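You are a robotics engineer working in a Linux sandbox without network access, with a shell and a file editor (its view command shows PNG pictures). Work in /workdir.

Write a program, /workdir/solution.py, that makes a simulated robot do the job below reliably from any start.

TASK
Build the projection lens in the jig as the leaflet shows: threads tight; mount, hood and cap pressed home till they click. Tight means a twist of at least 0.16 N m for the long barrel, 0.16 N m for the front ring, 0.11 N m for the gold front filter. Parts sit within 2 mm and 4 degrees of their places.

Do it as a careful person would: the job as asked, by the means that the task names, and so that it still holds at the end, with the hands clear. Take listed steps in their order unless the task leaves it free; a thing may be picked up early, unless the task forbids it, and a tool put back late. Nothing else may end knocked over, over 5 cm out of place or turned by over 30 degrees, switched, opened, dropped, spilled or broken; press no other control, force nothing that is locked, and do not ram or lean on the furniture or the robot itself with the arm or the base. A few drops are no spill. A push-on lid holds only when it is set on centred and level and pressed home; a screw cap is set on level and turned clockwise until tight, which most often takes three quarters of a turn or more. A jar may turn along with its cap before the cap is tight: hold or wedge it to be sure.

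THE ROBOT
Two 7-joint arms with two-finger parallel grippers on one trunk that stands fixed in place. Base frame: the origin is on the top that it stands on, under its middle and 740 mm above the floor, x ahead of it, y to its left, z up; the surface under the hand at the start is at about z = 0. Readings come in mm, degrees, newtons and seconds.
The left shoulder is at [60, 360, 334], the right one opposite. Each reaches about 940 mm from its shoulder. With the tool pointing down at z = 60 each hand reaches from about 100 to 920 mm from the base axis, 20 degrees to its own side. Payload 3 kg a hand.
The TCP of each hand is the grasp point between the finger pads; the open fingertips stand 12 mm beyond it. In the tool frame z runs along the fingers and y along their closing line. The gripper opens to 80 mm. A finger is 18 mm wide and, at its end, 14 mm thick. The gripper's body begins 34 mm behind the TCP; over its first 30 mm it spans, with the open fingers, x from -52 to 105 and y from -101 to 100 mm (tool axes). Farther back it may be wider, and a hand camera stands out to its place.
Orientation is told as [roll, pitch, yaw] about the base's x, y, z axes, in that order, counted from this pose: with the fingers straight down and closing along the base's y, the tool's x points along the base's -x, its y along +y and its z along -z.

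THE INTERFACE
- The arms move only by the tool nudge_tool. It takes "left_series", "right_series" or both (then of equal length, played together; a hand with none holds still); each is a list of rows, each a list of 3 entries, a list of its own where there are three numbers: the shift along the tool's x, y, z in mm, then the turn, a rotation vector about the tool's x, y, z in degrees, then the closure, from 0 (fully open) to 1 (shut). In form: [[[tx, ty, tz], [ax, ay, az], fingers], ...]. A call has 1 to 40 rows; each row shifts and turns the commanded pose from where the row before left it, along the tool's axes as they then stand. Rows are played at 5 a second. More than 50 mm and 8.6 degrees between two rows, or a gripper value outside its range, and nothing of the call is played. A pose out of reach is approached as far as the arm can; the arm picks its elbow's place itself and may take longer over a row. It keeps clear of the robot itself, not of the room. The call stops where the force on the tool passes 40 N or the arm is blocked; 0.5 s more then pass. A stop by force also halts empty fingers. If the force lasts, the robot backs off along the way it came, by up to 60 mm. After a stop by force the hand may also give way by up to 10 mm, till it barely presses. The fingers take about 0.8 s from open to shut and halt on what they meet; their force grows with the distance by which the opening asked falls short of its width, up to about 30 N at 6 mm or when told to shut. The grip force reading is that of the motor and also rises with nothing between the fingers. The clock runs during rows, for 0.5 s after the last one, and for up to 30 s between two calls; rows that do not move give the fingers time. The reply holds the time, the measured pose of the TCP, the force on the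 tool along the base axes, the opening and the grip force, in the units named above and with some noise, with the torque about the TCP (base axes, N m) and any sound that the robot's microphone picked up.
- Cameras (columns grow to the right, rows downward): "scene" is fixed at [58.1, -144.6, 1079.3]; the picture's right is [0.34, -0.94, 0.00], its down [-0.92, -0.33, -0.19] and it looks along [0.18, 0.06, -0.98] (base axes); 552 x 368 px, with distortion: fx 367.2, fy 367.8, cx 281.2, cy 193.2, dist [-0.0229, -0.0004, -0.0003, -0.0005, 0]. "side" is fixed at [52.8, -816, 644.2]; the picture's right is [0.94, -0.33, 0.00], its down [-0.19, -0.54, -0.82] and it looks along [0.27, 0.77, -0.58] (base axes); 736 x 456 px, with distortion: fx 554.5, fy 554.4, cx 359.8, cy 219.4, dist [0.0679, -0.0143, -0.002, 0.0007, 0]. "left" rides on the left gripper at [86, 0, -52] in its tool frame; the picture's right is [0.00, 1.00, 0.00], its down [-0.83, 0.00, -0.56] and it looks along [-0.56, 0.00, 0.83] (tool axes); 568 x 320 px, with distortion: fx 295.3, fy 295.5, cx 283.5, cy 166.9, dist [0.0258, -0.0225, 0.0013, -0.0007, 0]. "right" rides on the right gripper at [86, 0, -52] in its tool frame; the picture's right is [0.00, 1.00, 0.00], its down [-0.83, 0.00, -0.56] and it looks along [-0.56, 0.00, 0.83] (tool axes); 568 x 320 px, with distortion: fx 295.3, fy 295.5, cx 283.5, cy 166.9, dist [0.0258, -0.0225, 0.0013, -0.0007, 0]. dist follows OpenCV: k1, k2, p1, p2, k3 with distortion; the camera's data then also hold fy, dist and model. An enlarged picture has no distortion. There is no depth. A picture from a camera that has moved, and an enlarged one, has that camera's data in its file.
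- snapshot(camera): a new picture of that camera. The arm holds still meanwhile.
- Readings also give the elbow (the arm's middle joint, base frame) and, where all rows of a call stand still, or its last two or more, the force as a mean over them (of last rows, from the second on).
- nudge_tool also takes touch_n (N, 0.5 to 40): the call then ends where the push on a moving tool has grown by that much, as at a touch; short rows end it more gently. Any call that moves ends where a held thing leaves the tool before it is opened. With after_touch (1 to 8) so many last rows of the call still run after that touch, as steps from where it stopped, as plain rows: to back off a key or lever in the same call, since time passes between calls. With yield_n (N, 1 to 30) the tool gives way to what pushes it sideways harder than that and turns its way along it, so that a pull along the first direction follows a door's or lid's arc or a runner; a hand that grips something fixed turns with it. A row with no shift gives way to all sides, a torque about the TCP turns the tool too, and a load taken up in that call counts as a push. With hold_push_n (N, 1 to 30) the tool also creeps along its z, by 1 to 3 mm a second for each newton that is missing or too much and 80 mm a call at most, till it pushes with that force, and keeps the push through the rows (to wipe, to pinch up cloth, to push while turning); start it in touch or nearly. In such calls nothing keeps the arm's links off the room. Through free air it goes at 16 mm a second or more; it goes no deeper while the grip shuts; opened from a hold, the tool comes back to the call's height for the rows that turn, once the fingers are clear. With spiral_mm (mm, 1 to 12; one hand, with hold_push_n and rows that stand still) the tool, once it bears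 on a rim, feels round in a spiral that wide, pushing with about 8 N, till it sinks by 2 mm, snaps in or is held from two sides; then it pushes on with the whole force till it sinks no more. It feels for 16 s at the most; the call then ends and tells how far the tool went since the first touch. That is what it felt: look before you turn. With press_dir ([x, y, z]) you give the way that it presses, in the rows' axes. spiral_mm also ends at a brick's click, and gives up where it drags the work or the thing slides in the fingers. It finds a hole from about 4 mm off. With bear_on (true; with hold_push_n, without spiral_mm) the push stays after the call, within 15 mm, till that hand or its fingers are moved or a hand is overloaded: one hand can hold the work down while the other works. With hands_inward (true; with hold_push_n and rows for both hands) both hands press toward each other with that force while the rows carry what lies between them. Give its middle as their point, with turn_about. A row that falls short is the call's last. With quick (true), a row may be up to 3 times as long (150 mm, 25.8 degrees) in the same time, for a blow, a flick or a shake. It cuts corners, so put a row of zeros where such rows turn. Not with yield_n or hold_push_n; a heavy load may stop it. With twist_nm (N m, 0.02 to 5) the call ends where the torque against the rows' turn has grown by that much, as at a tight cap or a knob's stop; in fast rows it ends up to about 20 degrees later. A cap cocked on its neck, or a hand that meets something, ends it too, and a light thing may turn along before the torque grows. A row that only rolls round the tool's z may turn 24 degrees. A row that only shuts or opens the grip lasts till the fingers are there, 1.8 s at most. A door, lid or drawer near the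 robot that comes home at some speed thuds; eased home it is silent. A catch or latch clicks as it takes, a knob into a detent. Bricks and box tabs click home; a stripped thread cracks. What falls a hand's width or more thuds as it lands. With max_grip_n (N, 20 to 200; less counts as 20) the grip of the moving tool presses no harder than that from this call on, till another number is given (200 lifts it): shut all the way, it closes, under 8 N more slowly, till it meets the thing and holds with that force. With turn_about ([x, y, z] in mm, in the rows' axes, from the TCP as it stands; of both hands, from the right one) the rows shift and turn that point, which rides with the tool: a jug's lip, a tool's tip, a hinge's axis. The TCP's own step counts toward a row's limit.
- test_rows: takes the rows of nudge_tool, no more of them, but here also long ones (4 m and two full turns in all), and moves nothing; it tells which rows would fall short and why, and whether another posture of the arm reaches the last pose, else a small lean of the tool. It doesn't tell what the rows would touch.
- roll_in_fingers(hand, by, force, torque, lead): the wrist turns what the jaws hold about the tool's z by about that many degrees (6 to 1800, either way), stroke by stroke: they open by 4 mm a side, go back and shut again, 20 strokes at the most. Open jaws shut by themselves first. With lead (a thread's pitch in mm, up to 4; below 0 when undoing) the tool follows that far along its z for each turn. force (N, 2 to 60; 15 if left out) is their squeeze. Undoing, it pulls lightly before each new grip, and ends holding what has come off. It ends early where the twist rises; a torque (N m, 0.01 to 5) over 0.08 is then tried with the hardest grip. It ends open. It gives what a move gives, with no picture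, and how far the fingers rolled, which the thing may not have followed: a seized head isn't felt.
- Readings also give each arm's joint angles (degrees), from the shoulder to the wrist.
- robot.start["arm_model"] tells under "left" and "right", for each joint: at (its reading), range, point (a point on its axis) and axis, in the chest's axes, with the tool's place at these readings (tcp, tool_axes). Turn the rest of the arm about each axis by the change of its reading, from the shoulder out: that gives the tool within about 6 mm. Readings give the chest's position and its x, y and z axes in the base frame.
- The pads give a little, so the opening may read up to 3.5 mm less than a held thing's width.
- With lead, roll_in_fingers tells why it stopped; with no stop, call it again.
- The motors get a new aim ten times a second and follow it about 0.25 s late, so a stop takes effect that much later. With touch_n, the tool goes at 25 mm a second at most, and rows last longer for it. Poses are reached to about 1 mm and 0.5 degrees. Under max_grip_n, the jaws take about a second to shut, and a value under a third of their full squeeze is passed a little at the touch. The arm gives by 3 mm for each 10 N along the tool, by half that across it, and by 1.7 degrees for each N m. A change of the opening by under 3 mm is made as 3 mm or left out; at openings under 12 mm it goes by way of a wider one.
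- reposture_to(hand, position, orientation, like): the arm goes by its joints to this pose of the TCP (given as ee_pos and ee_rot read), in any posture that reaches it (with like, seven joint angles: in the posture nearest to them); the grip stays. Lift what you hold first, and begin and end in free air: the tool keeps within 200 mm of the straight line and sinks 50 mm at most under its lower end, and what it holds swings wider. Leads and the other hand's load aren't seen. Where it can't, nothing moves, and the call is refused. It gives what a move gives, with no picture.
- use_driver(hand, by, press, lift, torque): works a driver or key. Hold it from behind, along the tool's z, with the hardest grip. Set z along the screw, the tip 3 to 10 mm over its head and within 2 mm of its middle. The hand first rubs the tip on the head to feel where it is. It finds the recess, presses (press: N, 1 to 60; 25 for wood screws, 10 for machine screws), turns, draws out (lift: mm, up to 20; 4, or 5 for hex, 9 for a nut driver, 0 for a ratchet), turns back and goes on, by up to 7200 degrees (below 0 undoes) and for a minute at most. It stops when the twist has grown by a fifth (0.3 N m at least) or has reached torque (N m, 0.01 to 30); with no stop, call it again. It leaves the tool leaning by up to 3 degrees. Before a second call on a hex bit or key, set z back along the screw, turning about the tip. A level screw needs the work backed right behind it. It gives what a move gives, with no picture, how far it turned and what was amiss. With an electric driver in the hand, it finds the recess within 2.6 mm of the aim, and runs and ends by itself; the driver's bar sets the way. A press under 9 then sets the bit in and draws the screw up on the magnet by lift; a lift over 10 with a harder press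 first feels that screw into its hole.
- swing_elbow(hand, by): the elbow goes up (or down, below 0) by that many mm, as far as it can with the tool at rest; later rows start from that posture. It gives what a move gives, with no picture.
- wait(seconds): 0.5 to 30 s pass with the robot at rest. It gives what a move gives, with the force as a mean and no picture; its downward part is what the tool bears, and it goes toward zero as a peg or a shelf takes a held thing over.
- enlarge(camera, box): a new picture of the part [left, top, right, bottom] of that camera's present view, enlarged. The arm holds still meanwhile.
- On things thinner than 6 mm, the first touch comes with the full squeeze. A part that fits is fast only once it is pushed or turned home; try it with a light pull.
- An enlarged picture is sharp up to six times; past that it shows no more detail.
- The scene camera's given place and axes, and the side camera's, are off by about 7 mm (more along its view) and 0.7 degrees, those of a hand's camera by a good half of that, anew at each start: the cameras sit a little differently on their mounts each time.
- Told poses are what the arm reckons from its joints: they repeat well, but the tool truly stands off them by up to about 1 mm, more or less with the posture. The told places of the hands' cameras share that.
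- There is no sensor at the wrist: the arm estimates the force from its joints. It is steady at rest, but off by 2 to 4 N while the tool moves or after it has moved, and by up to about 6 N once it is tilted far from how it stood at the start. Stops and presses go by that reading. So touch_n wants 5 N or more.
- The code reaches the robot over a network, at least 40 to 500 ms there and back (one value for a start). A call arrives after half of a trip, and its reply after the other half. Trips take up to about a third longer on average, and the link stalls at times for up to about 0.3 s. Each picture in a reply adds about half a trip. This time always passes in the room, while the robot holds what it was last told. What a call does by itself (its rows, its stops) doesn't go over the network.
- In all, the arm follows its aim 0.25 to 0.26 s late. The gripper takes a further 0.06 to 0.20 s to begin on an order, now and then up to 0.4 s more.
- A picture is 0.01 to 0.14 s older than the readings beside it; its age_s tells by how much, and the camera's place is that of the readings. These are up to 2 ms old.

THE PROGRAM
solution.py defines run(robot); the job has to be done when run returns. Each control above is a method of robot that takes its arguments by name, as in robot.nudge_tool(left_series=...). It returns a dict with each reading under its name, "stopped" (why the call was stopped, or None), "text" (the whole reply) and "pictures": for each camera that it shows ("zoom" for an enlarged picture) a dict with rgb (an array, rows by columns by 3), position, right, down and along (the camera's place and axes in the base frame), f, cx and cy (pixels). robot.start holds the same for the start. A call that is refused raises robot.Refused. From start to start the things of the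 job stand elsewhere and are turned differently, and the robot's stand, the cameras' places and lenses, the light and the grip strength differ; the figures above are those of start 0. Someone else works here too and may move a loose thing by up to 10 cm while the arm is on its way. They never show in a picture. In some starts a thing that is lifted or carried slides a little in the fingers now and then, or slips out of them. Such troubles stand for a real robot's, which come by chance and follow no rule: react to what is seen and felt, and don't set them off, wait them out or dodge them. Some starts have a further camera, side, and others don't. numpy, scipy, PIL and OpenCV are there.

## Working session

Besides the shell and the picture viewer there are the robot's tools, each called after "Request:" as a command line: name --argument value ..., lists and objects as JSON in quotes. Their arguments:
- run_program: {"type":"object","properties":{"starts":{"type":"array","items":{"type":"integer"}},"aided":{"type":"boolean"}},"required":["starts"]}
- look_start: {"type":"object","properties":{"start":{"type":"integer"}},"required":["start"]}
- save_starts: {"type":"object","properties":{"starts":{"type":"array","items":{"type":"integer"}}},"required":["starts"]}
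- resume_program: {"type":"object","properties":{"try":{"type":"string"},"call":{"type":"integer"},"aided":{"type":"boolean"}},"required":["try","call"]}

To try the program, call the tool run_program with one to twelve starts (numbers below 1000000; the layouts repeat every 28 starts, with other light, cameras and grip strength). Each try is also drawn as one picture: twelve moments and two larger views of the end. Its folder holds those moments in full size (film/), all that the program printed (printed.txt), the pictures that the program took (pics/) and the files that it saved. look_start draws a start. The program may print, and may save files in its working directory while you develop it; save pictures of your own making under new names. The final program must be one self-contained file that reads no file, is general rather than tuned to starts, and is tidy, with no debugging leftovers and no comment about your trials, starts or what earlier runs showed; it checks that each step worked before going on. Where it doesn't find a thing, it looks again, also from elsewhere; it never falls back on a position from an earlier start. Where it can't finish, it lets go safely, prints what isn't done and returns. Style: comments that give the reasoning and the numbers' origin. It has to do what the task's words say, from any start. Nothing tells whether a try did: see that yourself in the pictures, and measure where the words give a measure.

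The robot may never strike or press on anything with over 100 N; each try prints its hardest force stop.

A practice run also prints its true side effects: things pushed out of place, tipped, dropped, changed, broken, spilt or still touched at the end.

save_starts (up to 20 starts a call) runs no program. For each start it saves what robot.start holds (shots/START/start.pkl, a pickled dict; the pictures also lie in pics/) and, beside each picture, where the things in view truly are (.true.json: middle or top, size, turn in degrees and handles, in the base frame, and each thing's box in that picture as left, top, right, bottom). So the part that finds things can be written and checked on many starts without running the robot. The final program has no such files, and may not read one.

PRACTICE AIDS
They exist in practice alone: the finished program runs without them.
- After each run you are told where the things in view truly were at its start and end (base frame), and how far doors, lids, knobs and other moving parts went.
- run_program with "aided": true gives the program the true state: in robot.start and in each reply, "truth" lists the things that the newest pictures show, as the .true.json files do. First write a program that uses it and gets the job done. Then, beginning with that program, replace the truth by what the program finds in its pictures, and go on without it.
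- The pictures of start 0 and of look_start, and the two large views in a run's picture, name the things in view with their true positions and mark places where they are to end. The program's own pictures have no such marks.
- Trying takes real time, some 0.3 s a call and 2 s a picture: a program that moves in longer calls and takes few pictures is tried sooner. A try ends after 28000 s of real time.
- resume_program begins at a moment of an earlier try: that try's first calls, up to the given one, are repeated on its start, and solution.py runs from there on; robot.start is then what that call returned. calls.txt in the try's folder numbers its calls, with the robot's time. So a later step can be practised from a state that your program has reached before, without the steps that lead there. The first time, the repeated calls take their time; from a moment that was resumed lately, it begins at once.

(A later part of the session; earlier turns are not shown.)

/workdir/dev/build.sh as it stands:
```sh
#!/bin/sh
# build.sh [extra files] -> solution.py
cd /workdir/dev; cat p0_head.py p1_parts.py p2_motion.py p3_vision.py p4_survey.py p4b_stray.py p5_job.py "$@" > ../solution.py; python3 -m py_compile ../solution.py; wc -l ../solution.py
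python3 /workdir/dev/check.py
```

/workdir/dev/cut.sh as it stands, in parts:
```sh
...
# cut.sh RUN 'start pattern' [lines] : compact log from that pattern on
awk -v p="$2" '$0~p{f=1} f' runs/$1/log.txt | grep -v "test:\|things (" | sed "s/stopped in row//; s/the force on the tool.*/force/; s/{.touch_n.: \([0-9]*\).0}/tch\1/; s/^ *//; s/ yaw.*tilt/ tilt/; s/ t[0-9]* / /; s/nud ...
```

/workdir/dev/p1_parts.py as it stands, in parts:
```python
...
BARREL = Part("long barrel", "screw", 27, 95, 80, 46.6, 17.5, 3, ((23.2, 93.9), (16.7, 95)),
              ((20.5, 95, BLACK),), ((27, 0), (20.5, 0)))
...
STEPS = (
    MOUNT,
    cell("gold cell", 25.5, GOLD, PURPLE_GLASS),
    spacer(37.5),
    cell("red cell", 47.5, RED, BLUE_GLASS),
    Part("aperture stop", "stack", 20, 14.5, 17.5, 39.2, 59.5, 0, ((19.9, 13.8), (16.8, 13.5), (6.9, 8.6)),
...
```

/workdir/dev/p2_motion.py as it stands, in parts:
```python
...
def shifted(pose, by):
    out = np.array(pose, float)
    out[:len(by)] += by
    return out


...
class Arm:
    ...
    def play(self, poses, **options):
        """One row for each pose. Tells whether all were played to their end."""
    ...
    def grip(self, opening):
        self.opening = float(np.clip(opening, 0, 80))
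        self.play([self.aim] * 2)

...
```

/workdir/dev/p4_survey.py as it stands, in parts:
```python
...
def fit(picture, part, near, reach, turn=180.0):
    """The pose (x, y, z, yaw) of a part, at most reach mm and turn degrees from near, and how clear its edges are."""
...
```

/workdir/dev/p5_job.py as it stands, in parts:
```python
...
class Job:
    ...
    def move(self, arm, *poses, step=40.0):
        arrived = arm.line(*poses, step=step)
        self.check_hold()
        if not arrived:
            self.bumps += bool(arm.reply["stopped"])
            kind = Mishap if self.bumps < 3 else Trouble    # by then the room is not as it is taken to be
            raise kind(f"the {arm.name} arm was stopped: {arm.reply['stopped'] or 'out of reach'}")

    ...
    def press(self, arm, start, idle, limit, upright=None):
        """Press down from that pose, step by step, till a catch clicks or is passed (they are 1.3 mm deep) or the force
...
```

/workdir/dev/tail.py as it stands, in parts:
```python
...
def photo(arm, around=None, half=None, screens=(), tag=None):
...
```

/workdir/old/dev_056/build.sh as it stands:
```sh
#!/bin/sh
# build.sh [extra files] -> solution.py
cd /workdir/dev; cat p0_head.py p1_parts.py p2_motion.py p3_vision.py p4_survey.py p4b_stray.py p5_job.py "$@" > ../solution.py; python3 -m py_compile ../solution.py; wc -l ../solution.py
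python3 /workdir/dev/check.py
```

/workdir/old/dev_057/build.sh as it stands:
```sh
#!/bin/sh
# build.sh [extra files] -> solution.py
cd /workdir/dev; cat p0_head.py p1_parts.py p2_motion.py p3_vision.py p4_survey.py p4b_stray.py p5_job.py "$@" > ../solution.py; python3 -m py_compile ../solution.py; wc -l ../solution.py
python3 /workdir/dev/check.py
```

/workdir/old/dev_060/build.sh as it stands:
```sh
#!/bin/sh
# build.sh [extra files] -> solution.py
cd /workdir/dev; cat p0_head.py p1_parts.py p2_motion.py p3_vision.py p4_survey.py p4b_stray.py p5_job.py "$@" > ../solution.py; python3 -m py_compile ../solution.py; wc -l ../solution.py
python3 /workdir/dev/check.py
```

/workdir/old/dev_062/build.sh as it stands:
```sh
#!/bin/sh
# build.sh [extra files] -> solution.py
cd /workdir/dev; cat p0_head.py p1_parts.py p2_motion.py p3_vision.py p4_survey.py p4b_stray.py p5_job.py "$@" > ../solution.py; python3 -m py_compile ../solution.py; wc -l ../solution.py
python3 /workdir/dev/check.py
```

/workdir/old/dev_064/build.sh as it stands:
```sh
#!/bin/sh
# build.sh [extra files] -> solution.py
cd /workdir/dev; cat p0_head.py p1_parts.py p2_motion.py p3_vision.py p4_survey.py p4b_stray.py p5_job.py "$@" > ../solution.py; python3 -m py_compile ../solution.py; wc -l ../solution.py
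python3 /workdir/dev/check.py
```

```bash
cd /workdir; awk '/> put_on focus ring/{f=1} f' runs/065_start251/log.txt | awk '/> lower/{f=1} f' | grep -v "test:\|  <" | sed "s/{.touch_n.: \([0-9]*\).0}/tch\1/; s/^ *//; s/ t[0-9]* / /; s/nudg //; s/, / /g; s/  */ /g; s/ TW1[0-9]*//; s/\] \[[^]]*\] F/] F/; s/ T (.*) w/ w/; s/stopped in row//; s/the force on the tool.*/force/" | cut -c1-100 | head -84
```

```text
> lower focus ring
#627 r 17 [389.1 79.2 167.5] F [-0.3 -1.4 -1.0] w 54.70 
truth ribbed focus ring (390.00 77.00 152.00) (130.00 174.00) yaw 94.00 tilt 0 rel [2.4 -0.2 15.5]
#629 r 3 [389.5 79.0 153.8] F [-0.9 -0.7 -0.6] w 54.70 
#630 r 40 tch5 [389.2 79.5 149.1] F [-2.5 1.5 0.2] w 54.70  7 (right hand): force
#631 r 2 [389.5 79.7 149.7] F [-1.1 0.5 -1.1] w 54.70 
#632 r 40 tch5 [389.2 81.4 144.2] F [-0.9 1.8 -0.4] w 54.70  7 (right hand): force
#633 r 2 [389.2 81.7 145.5] F [-1.1 1.8 -0.5] w 54.70 
#634 r 40 tch5 [388.8 80.6 104.6] F [-1.4 3.3 -0.7] w 54.70 HEARD pop 
#635 r 16 tch5 [389.1 81.8 95.5] F [-0.7 -0.7 -0.3] w 54.70  10 (right hand): force
#636 r 2 [388.7 81.4 96.1] F [-1.2 0.3 -1.4] w 54.70 
#637 r 7 tch5 [389.4 81.0 93.3] F [-0.7 2.1 -1.2] w 54.70  4 (right hand): force
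#638 r 2 [389.5 81.2 93.8] F [-1.1 0.9 -1.4] w 54.70 
#639 r 5 tch5 [389.7 80.0 92.2] F [-0.9 3.6 -0.3] w 54.70  4 (right hand): force
#640 r 2 [389.7 79.9 92.1] F [-1.3 2.3 -0.8] w 70.80 
> inspect R focus ring 54
#641 r 3 [389.8 79.2 152.3] F [-1.0 1.0 0.6] w 70.80 
truth blue lens cell (390.00 80.00 99.00) (91.00 108.00) yaw 81.00 tilt 0 rel [-0.6 -0.0 53.3]
> fasten focus ring
> push_home R long barrel True
#643 r 4 [389.3 80.5 113.5] F [-1.0 2.3 -0.2] w 70.80 
#644 r 2 [389.2 80.5 113.7] F [-0.8 2.2 -0.1] w 46.20 
#645 r 1 [389.0 80.3 113.8] F [-0.5 2.3 -5.4] w 46.20 
#646 r 1 [389.2 80.3 115.0] F [-0.7 2.4 -5.2] w 46.20 
#647 r 1 [389.4 80.0 115.5] F [-0.6 2.4 -5.9] w 46.20 
#648 r 1 [389.5 80.1 117.6] F [-1.5 2.1 -5.4] w 46.20 
#649 r 1 [389.7 80.4 114.8] F [-1.1 2.1 -1.0] w 46.20 
#650 r 1 [389.8 80.4 114.8] F [-1.1 1.5 2.2] w 46.20 
#651 r 1 [389.5 80.4 114.8] F [-0.5 1.4 4.1] w 46.20 
#652 r 1 [389.2 80.1 114.7] F [-0.9 3.0 8.4] w 46.20 
#653 r 1 [389.3 80.1 114.6] F [-0.7 2.3 10.5] w 46.20 
#654 r 1 [388.9 80.0 114.4] F [0.0 1.6 12.8] w 46.20 
#655 r 1 [389.4 80.2 114.0] F [-0.6 1.8 14.6] w 46.20 
#656 r 1 [389.0 80.7 113.0] F [0.2 1.9 15.0] w 46.20 
#657 r 2 [389.2 80.2 113.4] F [-0.3 4.3 -0.1] w 46.20 
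#658 r 1 [389.1 80.2 113.4] F [-0.5 3.1 -3.0] w 46.20 
#659 r 1 [389.0 80.2 113.5] F [-0.6 2.5 -6.3] w 46.20 
#660 r 1 [388.8 80.3 114.1] F [-0.5 2.5 -8.7] w 46.20 
#661 r 1 [389.0 80.1 115.0] F [-0.7 2.5 -8.7] w 46.20 
#662 r 1 [389.3 80.1 117.4] F [0.0 2.6 -4.6] w 46.20 
#663 r 1 [389.4 80.3 115.2] F [-1.2 2.6 3.1] w 46.20 
#664 r 1 [388.6 80.9 114.8] F [-1.7 1.9 5.6] w 46.20 
#665 r 1 [388.7 80.8 114.8] F [-2.2 2.3 8.4] w 46.20 
#666 r 1 [389.3 80.2 113.4] F [-2.1 2.2 7.9] w 46.20 
#667 r 2 [389.2 80.4 113.5] F [-0.7 2.2 0.9] w 46.20 
#668 r 1 [389.4 80.4 113.7] F [-2.5 1.9 -3.3] w 46.20 
#669 r 1 [389.4 80.4 113.7] F [-1.6 1.6 -6.1] w 46.20 
#670 r 1 [389.1 80.4 113.9] F [-1.0 1.7 -7.8] w 46.20 
#671 r 1 [390.0 80.6 116.8] F [-0.9 0.8 -4.4] w 46.20 
#672 r 1 [390.0 80.2 115.4] F [-3.3 -0.5 2.9] w 46.20 
#673 r 1 [389.6 79.9 115.3] F [-1.0 1.5 4.8] w 46.20 
#674 r 1 [389.5 79.8 115.3] F [-0.9 1.6 7.3] w 46.20 
#675 r 1 [389.5 79.8 115.3] F [-1.0 1.3 9.6] w 46.20 
#676 r 1 [389.2 79.9 115.1] F [-0.2 -0.1 14.4] w 46.20 
#677 r 1 [389.2 80.0 115.1] F [-0.3 -0.3 17.1] w 46.20 
#678 r 1 [389.4 80.2 115.0] F [-0.5 -0.4 19.2] w 46.20 
#679 r 1 [389.6 80.5 112.1] F [0.2 2.8 13.4] w 46.20 
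#680 r 2 [389.7 80.5 112.1] F [-1.4 2.8 0.4] w 46.20 
#681 r 2 [390.0 79.6 112.2] F [-0.9 0.5 0.5] w 62.10 
> thumb R long barrel
#682 r 2 [389.7 79.2 133.7] F [-0.5 -0.4 0.2] w 62.10 
#683 r 2 [389.8 79.2 133.6] F [-0.7 -0.4 0.1] w 30.10 
#684 r 3 [390.1 79.3 127.5] F [-0.4 -0.8 -0.1] w 30.10 
#685 r 1 [390.0 79.3 127.6] F [-0.4 -0.8 -0.2] w 30.10 
#686 r 1 [389.8 79.2 125.8] F [-0.4 -0.4 0.2] w 30.10 
#687 r 1 [389.7 79.3 125.0] F [-1.0 -0.3 1.2] w 30.10 
#688 r 1 [389.7 79.3 125.0] F [-1.3 -0.6 3.3] w 30.10 
#689 r 1 [389.6 79.3 125.0] F [-0.5 -1.5 8.5] w 30.10 
#690 r 1 [389.6 79.2 125.0] F [-0.1 0.7 9.9] w 30.10 
#691 r 1 [389.6 79.3 124.9] F [-1.0 -0.1 12.5] w 30.10 
#692 r 1 [389.6 79.3 124.9] F [-1.7 -0.8 15.4] w 30.10 
#693 r 1 [389.7 79.4 124.9] F [-2.5 -1.4 17.9] w 30.10 
#694 r 1 [389.6 79.2 124.9] F [-1.3 0.5 22.1] w 30.10 
#695 r 1 [389.6 79.2 124.9] F [-1.1 1.0 23.2] w 30.10 
#696 r 1 [389.6 79.2 124.9] F [-1.8 0.0 26.9] w 30.10 
#697 r 1 [389.7 79.2 124.9] F [-2.7 -0.8 29.4] w 30.10 
#698 r 1 [389.7 79.3 124.9] F [-3.6 -1.7 33.1] w 30.10 
#699 r 2 [389.6 79.3 125.1] F [-1.0 -0.2 1.3] w 30.10 
#700 r 2 [389.3 80.0 133.6] F [-0.2 0.2 -0.1] w 30.10 
#701 r 2 [389.4 80.0 133.5] F [-0.2 0.2 -0.2] w 62.10 
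> push_home R long barrel True
#702 r 3 [389.9 79.7 113.2] F [-0.8 2.1 1.0] w 62.10 
#703 r 2 [389.6 79.8 113.3] F [-1.0 1.9 1.0] w 46.20 
#704 r 1 [389.4 79.6 113.4] F [-0.8 2.1 -4.3] w 46.20 
```

```bash
cd /workdir; grep "  cal " runs/065_start251/log.txt; sed -n '640,644p' runs/065_start251/calls.txt; cat > dev/x_l.py <<'E'


def run(robot):
    start = dict(robot.start)
    start.setdefault('arm_model', {'right': {'point': [[60, -360, 0]]}, 'left': {'point': [[60, 360, 0]]}})
    start.setdefault('chest position', [0, 0, 334])
    class R:
        Refused = robot.Refused
        def __getattr__(self, n): return getattr(robot, n)
    r = R(); r.start = start
    job = Job(r); arm = job.arms[1]; arm.opening = 70; arm.lens = np.array(LENS); arm.jig = np.array(JIG)
    job.placed = list(STEPS[:12]); job.working = arm
    print(arm.aim, arm.joints)
    def look(tag):
        job.move(arm, np.r_[arm.jig[:2], 152, arm.aim[3], 0])
        p = photo(arm, arm.jig[:3] + [0, 0, 112.5], 40)
        pose, sc = fit(p, BARREL, np.r_[arm.jig[:2], arm.jig[2] + 17.5, 0], 8, 6)
        off = np.r_[pose[:2] - arm.jig[:2], 0]
        print(tag, 'yaw %d' % arm.aim[3], 'off world', off[:2].round(1), 'tool', (off @ arm.axes)[:2].round(1), round(sc, 2))
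    look('a'); yaw = arm.aim[3]
    for t in (90, 180, 0):
        job.move(arm, np.r_[arm.aim[:3], yaw + t * (1 if yaw < 100 else -1), 0]); look('turn')
    side = arm.axes[:2, 1]; print('side', side.round(2))
    L = job.robot
    for dy in (2, -2, 1.3, -1.3, 0.7, -0.7, 0, 2.7, -2.7, 0, -1.3, 1.3):
        xy = arm.jig[:2] + dy * side
        job.move(arm, np.r_[xy, 113.3, yaw, 0], step=15); arm.grip(0)
        s, p = L.snaps, L.pops; st, up, idle = arm.aim, arm.at, arm.force[2]
        for rise in range(2, 8):
            arm.play([shifted(st, [0, 0, rise])])
            if arm.at[2] - up[2] > 3: break
        top = arm.at[2]
        got = job.press(arm, shifted(st, [0, 0, 1.3]), idle, 24, up)
        print('dy', dy, 'true dy %.1f' % ((up[:2] - arm.jig[:2]) @ side), 'lift %.1f' % (top - up[2]), 'end %.1f' % (got[2] - up[2]), 'snap', L.snaps - s, 'pop', L.pops - p, end=' ')
        if L.snaps - s > L.pops - p:
            for k in range(2, 9):
                arm.play([shifted(arm.aim, 1.0 * side)])
                if L.pops - p >= L.snaps - s: break
            print('popped at', k, end=' '); arm.play([np.r_[xy, arm.aim[2], yaw, 0]] * 2)
        arm.grip(70); print(); look('   after')
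E
python3 - <<'E'
import re
L=[l for l in open('/workdir/runs/065_start251/log.txt') if l.startswith('  cal ')][0]
a,b=re.search(r'\((.*)\) \[(.*)\]',L).groups()
open('/workdir/dev/x_l.py','a').write(f'LENS=[{a}]\nJIG=[{b}]\n')
E
dev/build.sh x_l.py
```

```text
  cal (-1.43, 2.11, 4.12, 0.65, 0.35, 0.27) [389.5, 79.4, -0.3, 0.5]
  cal (2.03, 3.50, -8.16, 0.42, 0.21, -0.02) [390.2, 79.5, -0.0, -0.5]
640 1213.0 s nudge_tool
641 1214.7 s nudge_tool
642 1215.2 s enlarge
643 1217.3 s nudge_tool
644 1219.1 s nudge_tool
1775 ../solution.py
undefined set() set() unused []
```

Request:
resume_program --try "065_start251" --call 641

```text
start 251: the program ran to its end; ended at 1536 s after 236 calls; force stops 0; side effects: none; picture: runs/066_start251/film.png
truly, at the start (base frame, mm): gold lens cell middle [518.0, 2.0, 8.0], turned 148.0 degrees; spacer ring middle [334.0, 205.0, 7.0], turned -98.0 degrees; red lens cell middle [503.0, 224.0, 8.0], turned -52.0 degrees; aperture stop middle [265.0, 73.0, 7.0], turned -126.0 degrees; green lens cell middle [403.0, 356.0, 8.0], turned 143.0 degrees; spacer ring middle [500.0, 354.0, 7.0], turned 47.0 degrees; blue lens cell middle [227.0, 203.0, 8.0], turned -119.0 degrees; aperture ring middle [360.0, -54.0, 8.0], turned 51.0 degrees; orange trim ring middle [398.0, -252.0, 6.0], turned -35.0 degrees; ribbed focus ring middle [515.0, -120.0, 22.0], turned 18.0 degrees; square lens mount middle [552.0, 455.0, 10.0], turned 112.0 degrees; long barrel middle [494.0, -265.0, 25.0], turned -81.0 degrees; front ring middle [287.0, -244.0, 10.0], turned 22.0 degrees; gold front filter middle [343.0, -159.0, 7.0], turned -68.0 degrees; lens hood middle [507.0, 138.0, 14.0], turned -167.0 degrees; white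 lens cap middle [270.0, -72.0, 8.0], turned -81.0 degrees
truly, at the end (base frame, mm): gold lens cell middle [390.0, 80.0, 34.0], turned 39.0 degrees; spacer ring middle [390.0, 80.0, 45.0], turned -141.0 degrees; red lens cell middle [390.0, 80.0, 56.0], turned -150.0 degrees; aperture stop middle [390.0, 80.0, 66.0], turned -105.0 degrees; green lens cell middle [390.0, 80.0, 77.0], turned 71.0 degrees; spacer ring middle [390.0, 80.0, 88.0], turned -30.0 degrees; blue lens cell middle [390.0, 80.0, 99.0], turned 82.0 degrees; aperture ring middle [390.0, 80.0, 35.0], turned 14.0 degrees; orange trim ring middle [391.0, 80.0, 49.0], turned -54.0 degrees; ribbed focus ring middle [390.0, 80.0, 76.0], turned 60.0 degrees; square lens mount middle [390.0, 80.0, 20.0], turned -1.0 degrees; long barrel middle [390.0, 80.0, 65.0], turned -93.0 degrees; front ring middle [287.0, -244.0, 10.0], turned 22.0 degrees; gold front filter middle [343.0, -159.0, 7.0], turned -68.0 degrees; lens hood middle [507.0, 138.0, 14.0], turned -167.0 degrees; white lens cap middle [270.0, -72.0, 8.0], turned -81.0 degrees
[ 3.89900000e+02  7.92000000e+01  1.52100000e+02  7.16003491e+01
 -2.00000305e-01] [-67.6, -30.9, 119.9, 125.3, 39.2, 45.1, -45.2]
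a yaw 71 off world [-0.1  2.5] tool [-2.4  0.9] 0.78
turn yaw 161 off world [-2.   0.7] tool [-2.1 -0. ] 0.8
turn yaw 251 off world [ 0.1 -1.5] tool [-1.4  0.5] 0.79
turn yaw 71 off world [-0.2  2.4] tool [-2.3  1. ] 0.79
side [-0.95  0.31]
dy 2 true dy 1.9 lift 3.5 end -0.5 snap 0 pop 0 
   after yaw 71 off world [0.7 3.9] tool [-3.9  0.6] 0.72
dy -2 true dy -1.3 lift 3.7 end -1.9 snap 0 pop 0 
   after yaw 71 off world [0.1 2.8] tool [-2.6  0.8] 0.8
dy 1.3 true dy 0.7 lift 3.4 end -0.7 snap 0 pop 0 
   after yaw 71 off world [0.8 4. ] tool [-4.   0.5] 0.69
dy -1.3 true dy -1.1 lift 3.9 end -2.5 snap 0 pop 0 
   after yaw 71 off world [0.3 2.8] tool [-2.8  0.6] 0.79
dy 0.7 true dy 0.3 lift 4.1 end 1.0 snap 0 pop 0 
   after yaw 71 off world [0.7 4.1] tool [-4.1  0.7] 0.68
dy -0.7 true dy -0.6 lift 3.7 end -1.7 snap 0 pop 0 
   after yaw 71 off world [-0.1  3. ] tool [-2.8  1. ] 0.78
dy 0 true dy 0.3 lift 4.3 end 1.0 snap 0 pop 0 
   after yaw 71 off world [0.7 3.5] tool [-3.6  0.5] 0.71
dy 2.7 true dy 2.2 lift 3.2 end -1.7 snap 0 pop 0 
   after yaw 71 off world [0.1 2.9] tool [-2.8  0.9] 0.78
dy -2.7 true dy -2.4 lift 3.4 end -1.1 snap 0 pop 0 
   after yaw 71 off world [0.3 3.9] tool [-3.8  1. ] 0.71
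dy 0 true dy -0.1 lift 3.4 end -1.1 snap 1 pop 0 popped at 2 
   after yaw 71 off world [0.3 2.4] tool [-2.4  0.5] 0.81
dy -1.3 true dy -0.9 lift 3.1 end -0.6 snap 0 pop 0 
   after yaw 71 off world [0.6 3.7] tool [-3.7  0.6] 0.71
dy 1.3 true dy 0.8 lift 3.3 end -1.4 snap 0 pop 0 
   after yaw 71 off world [0.3 2.8] tool [-2.7  0.6] 0.79
```

```bash
cd /workdir; dev/build.sh >/dev/null; cat > dev/t49.py <<'E'
import sys,re,glob,numpy as np,collections
rows=[]; lp=collections.defaultdict(list)
for d in sorted(sum([glob.glob('runs/%s_start*'%a) for a in sys.argv[1:]],[])):
    L=open(d+'/log.txt').read().split('\n'); jig={}; cur=None; yaw=0; ins=None; fast=False
    for i,l in enumerate(L):
        if l.startswith('> calibrate'): cur=l[-1]
        if l.startswith('  cal '): jig[cur]=np.array(eval(l[l.index('['):]))
        m=re.search(r'nudg .*?\] \[(.*?)\] F',l)
        if m: yaw=float(m[1].split(',')[2])
        if l.startswith('> fasten'): fast=True
        if l.startswith('> put_on'): fast=False
        if l.startswith('> inspect'): ins=l.split()[2]
        elif l.startswith('>'): ins=None
        m=re.match(r' +fit (.*?) \[(.*?)\] ([0-9.]+)',l)
        if m and ins:
            off=np.array(eval(m[2]))[:2]-jig[ins][:2]; u=np.array([np.cos(np.radians(yaw)),np.sin(np.radians(yaw))])
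            kind='fast' if fast else ('stack' if 'cell' in m[1] or 'spacer' in m[1] or 'stop' in m[1] else 'rest')
            if float(m[3])>0.45: rows.append((kind,off@u,off@[-u[1],u[0]],d[5:],m[1]))
        m=re.match(r'> push_home (.) (.*) (True|False)',l)
        if m:
            n=0
            for k in L[i+1:]:
                if k.startswith('  < push_home'): lp[m[2],m[3]].append(k.endswith('True')); break
for kind in ('stack','rest','fast'):
    a=np.array([r[1:3] for r in rows if r[0]==kind]); print(kind,len(a),'along',np.percentile(a[:,0],(0,1,10,50,90,99,100)).round(1),'across',np.percentile(a[:,1],(0,1,10,50,90,99,100)).round(1))
for r in rows:
    if np.hypot(r[1],r[2])>2.3: print(r[0],round(r[1],1),round(r[2],1),*r[3:])
for k,v in lp.items(): print(k,sum(v),'/',len(v))
E
python3 dev/t49.py 057 060 063 065
```

```text
stack 274 along [-2.4 -1.1 -0.4  0.4  1.1  1.7  1.9] across [-3.  -1.9 -0.6  0.1  0.8  1.5  1.6]
rest 228 along [-7.1 -0.7 -0.2  0.2  0.8  2.3  2.7] across [-1.3 -0.9 -0.4 -0.   0.4  0.8  1.1]
fast 226 along [-1.3 -0.6 -0.1  0.3  0.8  2.5  3. ] across [-1.1 -0.7 -0.3 -0.   0.3  0.4  0.6]
stack 1.0 -2.1 060_start240 green cell
rest -7.1 -1.3 060_start244 long barrel
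rest 2.4 0.8 063_start251 long barrel
fast 3.0 -0.0 063_start251 long barrel
rest 2.7 1.1 065_start251 long barrel
rest 2.6 -0.1 065_start251 long barrel
fast 2.9 0.0 065_start251 long barrel
fast 2.3 -0.9 065_start251 long barrel
fast 2.5 -0.1 065_start259 lens hood
stack -0.2 -3.0 065_start266 blue cell
stack -2.4 -1.0 065_start266 blue cell
('square mount', 'False') 39 / 39
('front ring', 'True') 17 / 17
('gold front filter', 'True') 11 / 11
('lens hood', 'False') 37 / 37
('white cap', 'False') 34 / 37
('lens hood', 'True') 17 / 17
('white cap', 'True') 2 / 4
('long barrel', 'True') 16 / 20
```

```bash
cd /workdir; ls dev; wc -l dev/p*.py; cat dev/p0_head.py dev/p1_parts.py
```

```text
base0.py
brief.sh
build.sh
check.py
cut.sh
edit.py
ev.sh
hard.txt
layouts.pkl
mk.sh
off.py
p0_head.py
p1_parts.py
p2_motion.py
p3_vision.py
p4_survey.py
p4b_stray.py
p5_job.py
sheet.py
shots.py
st.sh
t19.py
t20.py
t21.py
t22.py
t23.py
t24.py
t25.py
t26.py
t27.py
t28.py
t29.py
t30.py
t31.py
t32.py
t33.py
t34.py
t35.py
t36.py
t37.py
t38.py
t39.py
t40.py
t41.py
t42.py
t43.py
t44.py
t45.py
t46.py
t47.py
t48.py
t49.py
tail.py
tmp_consts.py
vis0.py
x_a.py
x_b.py
x_b0.py
x_c.py
x_common.py
x_d.py
x_d1.py
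x_d2.py
x_e.py
x_f.py
x_g.py
x_g0.py
x_h.py
x_i.py
x_l.py
x_m.py
x_pop.py
x_r0.py
x_r1.py
x_s.py
x_z.py
   22 dev/p0_head.py
   92 dev/p1_parts.py
  354 dev/p2_motion.py
  144 dev/p3_vision.py
  274 dev/p4_survey.py
  132 dev/p4b_stray.py
  715 dev/p5_job.py
 1733 total
"""Builds the projection lens in its jig, in the order that the leaflet shows.

The hand cameras find the parts, the jig and the leaflet, and each camera is calibrated on the jig. Every part
is looked at again just before it is gripped, lowered by touch, and measured once it is in place. Clicks are
counted by ear and threads are tightened by torque. Units are mm, degrees, N and N m, in the base frame.
"""

import collections
import contextlib
import copy
import dataclasses
import functools
import itertools
import math
import re

import cv2
import numpy as np
from scipy import ndimage
from scipy.optimize import least_squares
from scipy.spatial.transform import Rotation

# --------------------------------------------------------------------------- the things of the job

# Sizes and colours are measured in calibrated close-ups. A colour is told against the blue mat beside it, so
# that light and colour cast drop out: log brightness, log red over green, log blue over green.
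BLACK, SILVER, WHITE = (-0.60, 0.30, -0.20), (0.48, 0.30, -0.21), (0.58, 0.32, -0.25)
GOLD, RED, ORANGE = (0.0, 0.53, -1.02), (-0.18, 1.19, -0.27), (0.0, 0.86, -0.91)
GREEN, BLUE = (-0.18, -0.42, -0.75), (-0.09, -0.11, 0.36)
PURPLE_GLASS, BLUE_GLASS = (-0.05, 0.45, 0.26), (-0.08, 0.11, 0.16)
TEAL_GLASS, GREY_GLASS = (-0.05, -0.09, -0.16), (-0.27, 0.23, 0.01)
SHADE, DEEP_SHADE = (-0.35, 0.05, -0.02), (-0.95, 0.06, -0.03)      # the mat, seen through a ring
COLOUR_SPREAD = (1.3, 0.45, 0.45)       # so far off is another colour; metal and shade vary the brightness most


@dataclasses.dataclass(frozen=True)
class Part:
    """Heights count from the part's foot as it stands on the table, which is also how it goes into the lens."""
    name: str
    joint: str          # how it is put on: stack, slide, screw or click
    radius: float
    height: float
    grip: float         # height of the TCP; the fingertips then stay clear of whatever the part sits on
    width: float        # what the jaws read on it
    seat: float         # height of its foot in the finished lens
    travel: float       # how far above that it first comes to rest: on its thread or on its catch
    rims: tuple         # radius and height of the circles that show as edges from above
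    paint: tuple        # radius, height and colour of circles on its faces
    under: tuple = ()   # its rims from below, the widest first; none if it is alike either way up


SPIGOT = ((19.9, 4.7), (16.4, 0.3), (13.8, 0))


def cell(name, seat, colour, glass):
    return Part(name, "stack", 20, 16.5, 17.5, 39.2, seat, 0, ((19.9, 15.9), (16.7, 15.7), (13.8, 11.6)),
                ((18.4, 16.4, colour), (8, 12, glass)), SPIGOT)


def spacer(seat):
    return Part("spacer ring", "stack", 20, 14.5, 17.5, 39.2, seat, 0, ((19.9, 13.9), (16.7, 13.8), (13.7, 9.6)),
                ((18.4, 14.4, SILVER), (3, 9, SHADE)), SPIGOT)


MOUNT = Part("square mount", "click", 20, 20, 19, 39.2, 10, 1.3, ((19.3, 19.4), (16.7, 19.4), (12.7, 15.1)),
             ((18.2, 19.8, SILVER), (7, 15, GREY_GLASS), (24.5, 5, SILVER)), ((27, 0), (12.7, 0)))
BARREL = Part("long barrel", "screw", 27, 95, 80, 46.6, 17.5, 3, ((23.2, 93.9), (16.7, 95)),
              ((20.5, 95, BLACK),), ((27, 0), (20.5, 0)))
FILTER = Part("gold front filter", "screw", 26, 14, 17.5, 50.9, 116, 1.7, ((25.6, 13.2), (20.9, 12.9)),
              ((23.3, 13.5, GOLD), (15, 13, PURPLE_GLASS)), ((25.6, 4.3), (22.7, 0.3), (20.9, 0.3)))
HOOD = Part("lens hood", "click", 29.5, 28, 22, 58.5, 120, 1.5, ((29.1, 27.6), (26.2, 27.2)),
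            ((27.8, 28, BLACK), (8, 0, DEEP_SHADE)))
CAP = Part("white cap", "click", 29, 15, 18, 57.2, 142, 1.3, ((28.6, 14.3), (23, 15)),
           ((26, 14.8, WHITE), (15, 14.5, WHITE)), ((28.6, 6.3), (25.7, 0.3)))

# The leaflet's steps 2 to 17. Each cell and spacer has a spigot that sinks 4.5 mm into the one below.
STEPS = (
    MOUNT,
    cell("gold cell", 25.5, GOLD, PURPLE_GLASS),
    spacer(37.5),
    cell("red cell", 47.5, RED, BLUE_GLASS),
    Part("aperture stop", "stack", 20, 14.5, 17.5, 39.2, 59.5, 0, ((19.9, 13.8), (16.8, 13.5), (6.9, 8.6)),
         ((18.4, 14.4, BLACK), (11, 9, BLACK)), SPIGOT),
    cell("green cell", 69.5, GREEN, PURPLE_GLASS),
    spacer(81.5),
    cell("blue cell", 91.5, BLUE, TEAL_GLASS),
    BARREL,
    Part("aperture ring", "slide", 27.5, 16, 15, 53.2, 27, 0, ((26.8, 15.6), (23.7, 15)),
         ((25.3, 15.8, SILVER), (8, 0, SHADE))),
    Part("orange trim ring", "slide", 27.5, 11, 14, 53.2, 43, 0, ((26.9, 10.5), (23.7, 10)),
         ((25.2, 11, ORANGE), (8, 0, SHADE))),
    Part("focus ring", "slide", 28, 44, 38, 55.3, 54, 0, ((27.4, 43.6), (23.7, 43)),
         ((25.7, 43.5, BLACK), (8, 10, DEEP_SHADE))),
    Part("front ring", "screw", 27.5, 21, 18, 53.8, 99, 3, ((26.7, 20.1), (23.2, 19.7), (17.6, 15.6)),
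         ((25.3, 21, BLACK), (20, 16.3, BLACK)), ((26.8, 0.3), (23.7, 1), (17.8, 13.3))),
    FILTER,
    HOOD,
    CAP,
)

BARREL_END = dataclasses.replace(BARREL, grip=BARREL.height)        # the barrel, gripped above its rings

# The barrel on its side rests on the flange and on the far end of the tube, so its axis dips toward that end.
LYING_BARREL = dataclasses.replace(BARREL, height=54, grip=25, rims=(), paint=())
TUBE_RADIUS, FLANGE_LENGTH, BAND_LENGTH, BARREL_DIP = 23.7, 9.5, 12.0, 2.0
MOUNT_HALF, MOUNT_PLATE = 27.0, 5.0
PITCH = 1.0                     # of all three threads

JIG_PLATE = np.array([54.0, 64.0])                  # half sizes
PLATE_TOP, FRAME_TOP = 10.0, 15.1
FRAME_OUTER, FRAME_INNER = 35.3, 27.3               # half sizes of the pale frame round the pocket
TOWER_RADIUS = 31.0
LEAFLET_WIDTH, LEAFLET_TOP, LEAFLET_SLOPE = 420.0, 275.0, math.radians(61)
WALL_GAP = 15.0                 # the wall stands at least so far behind the table's far edge
```

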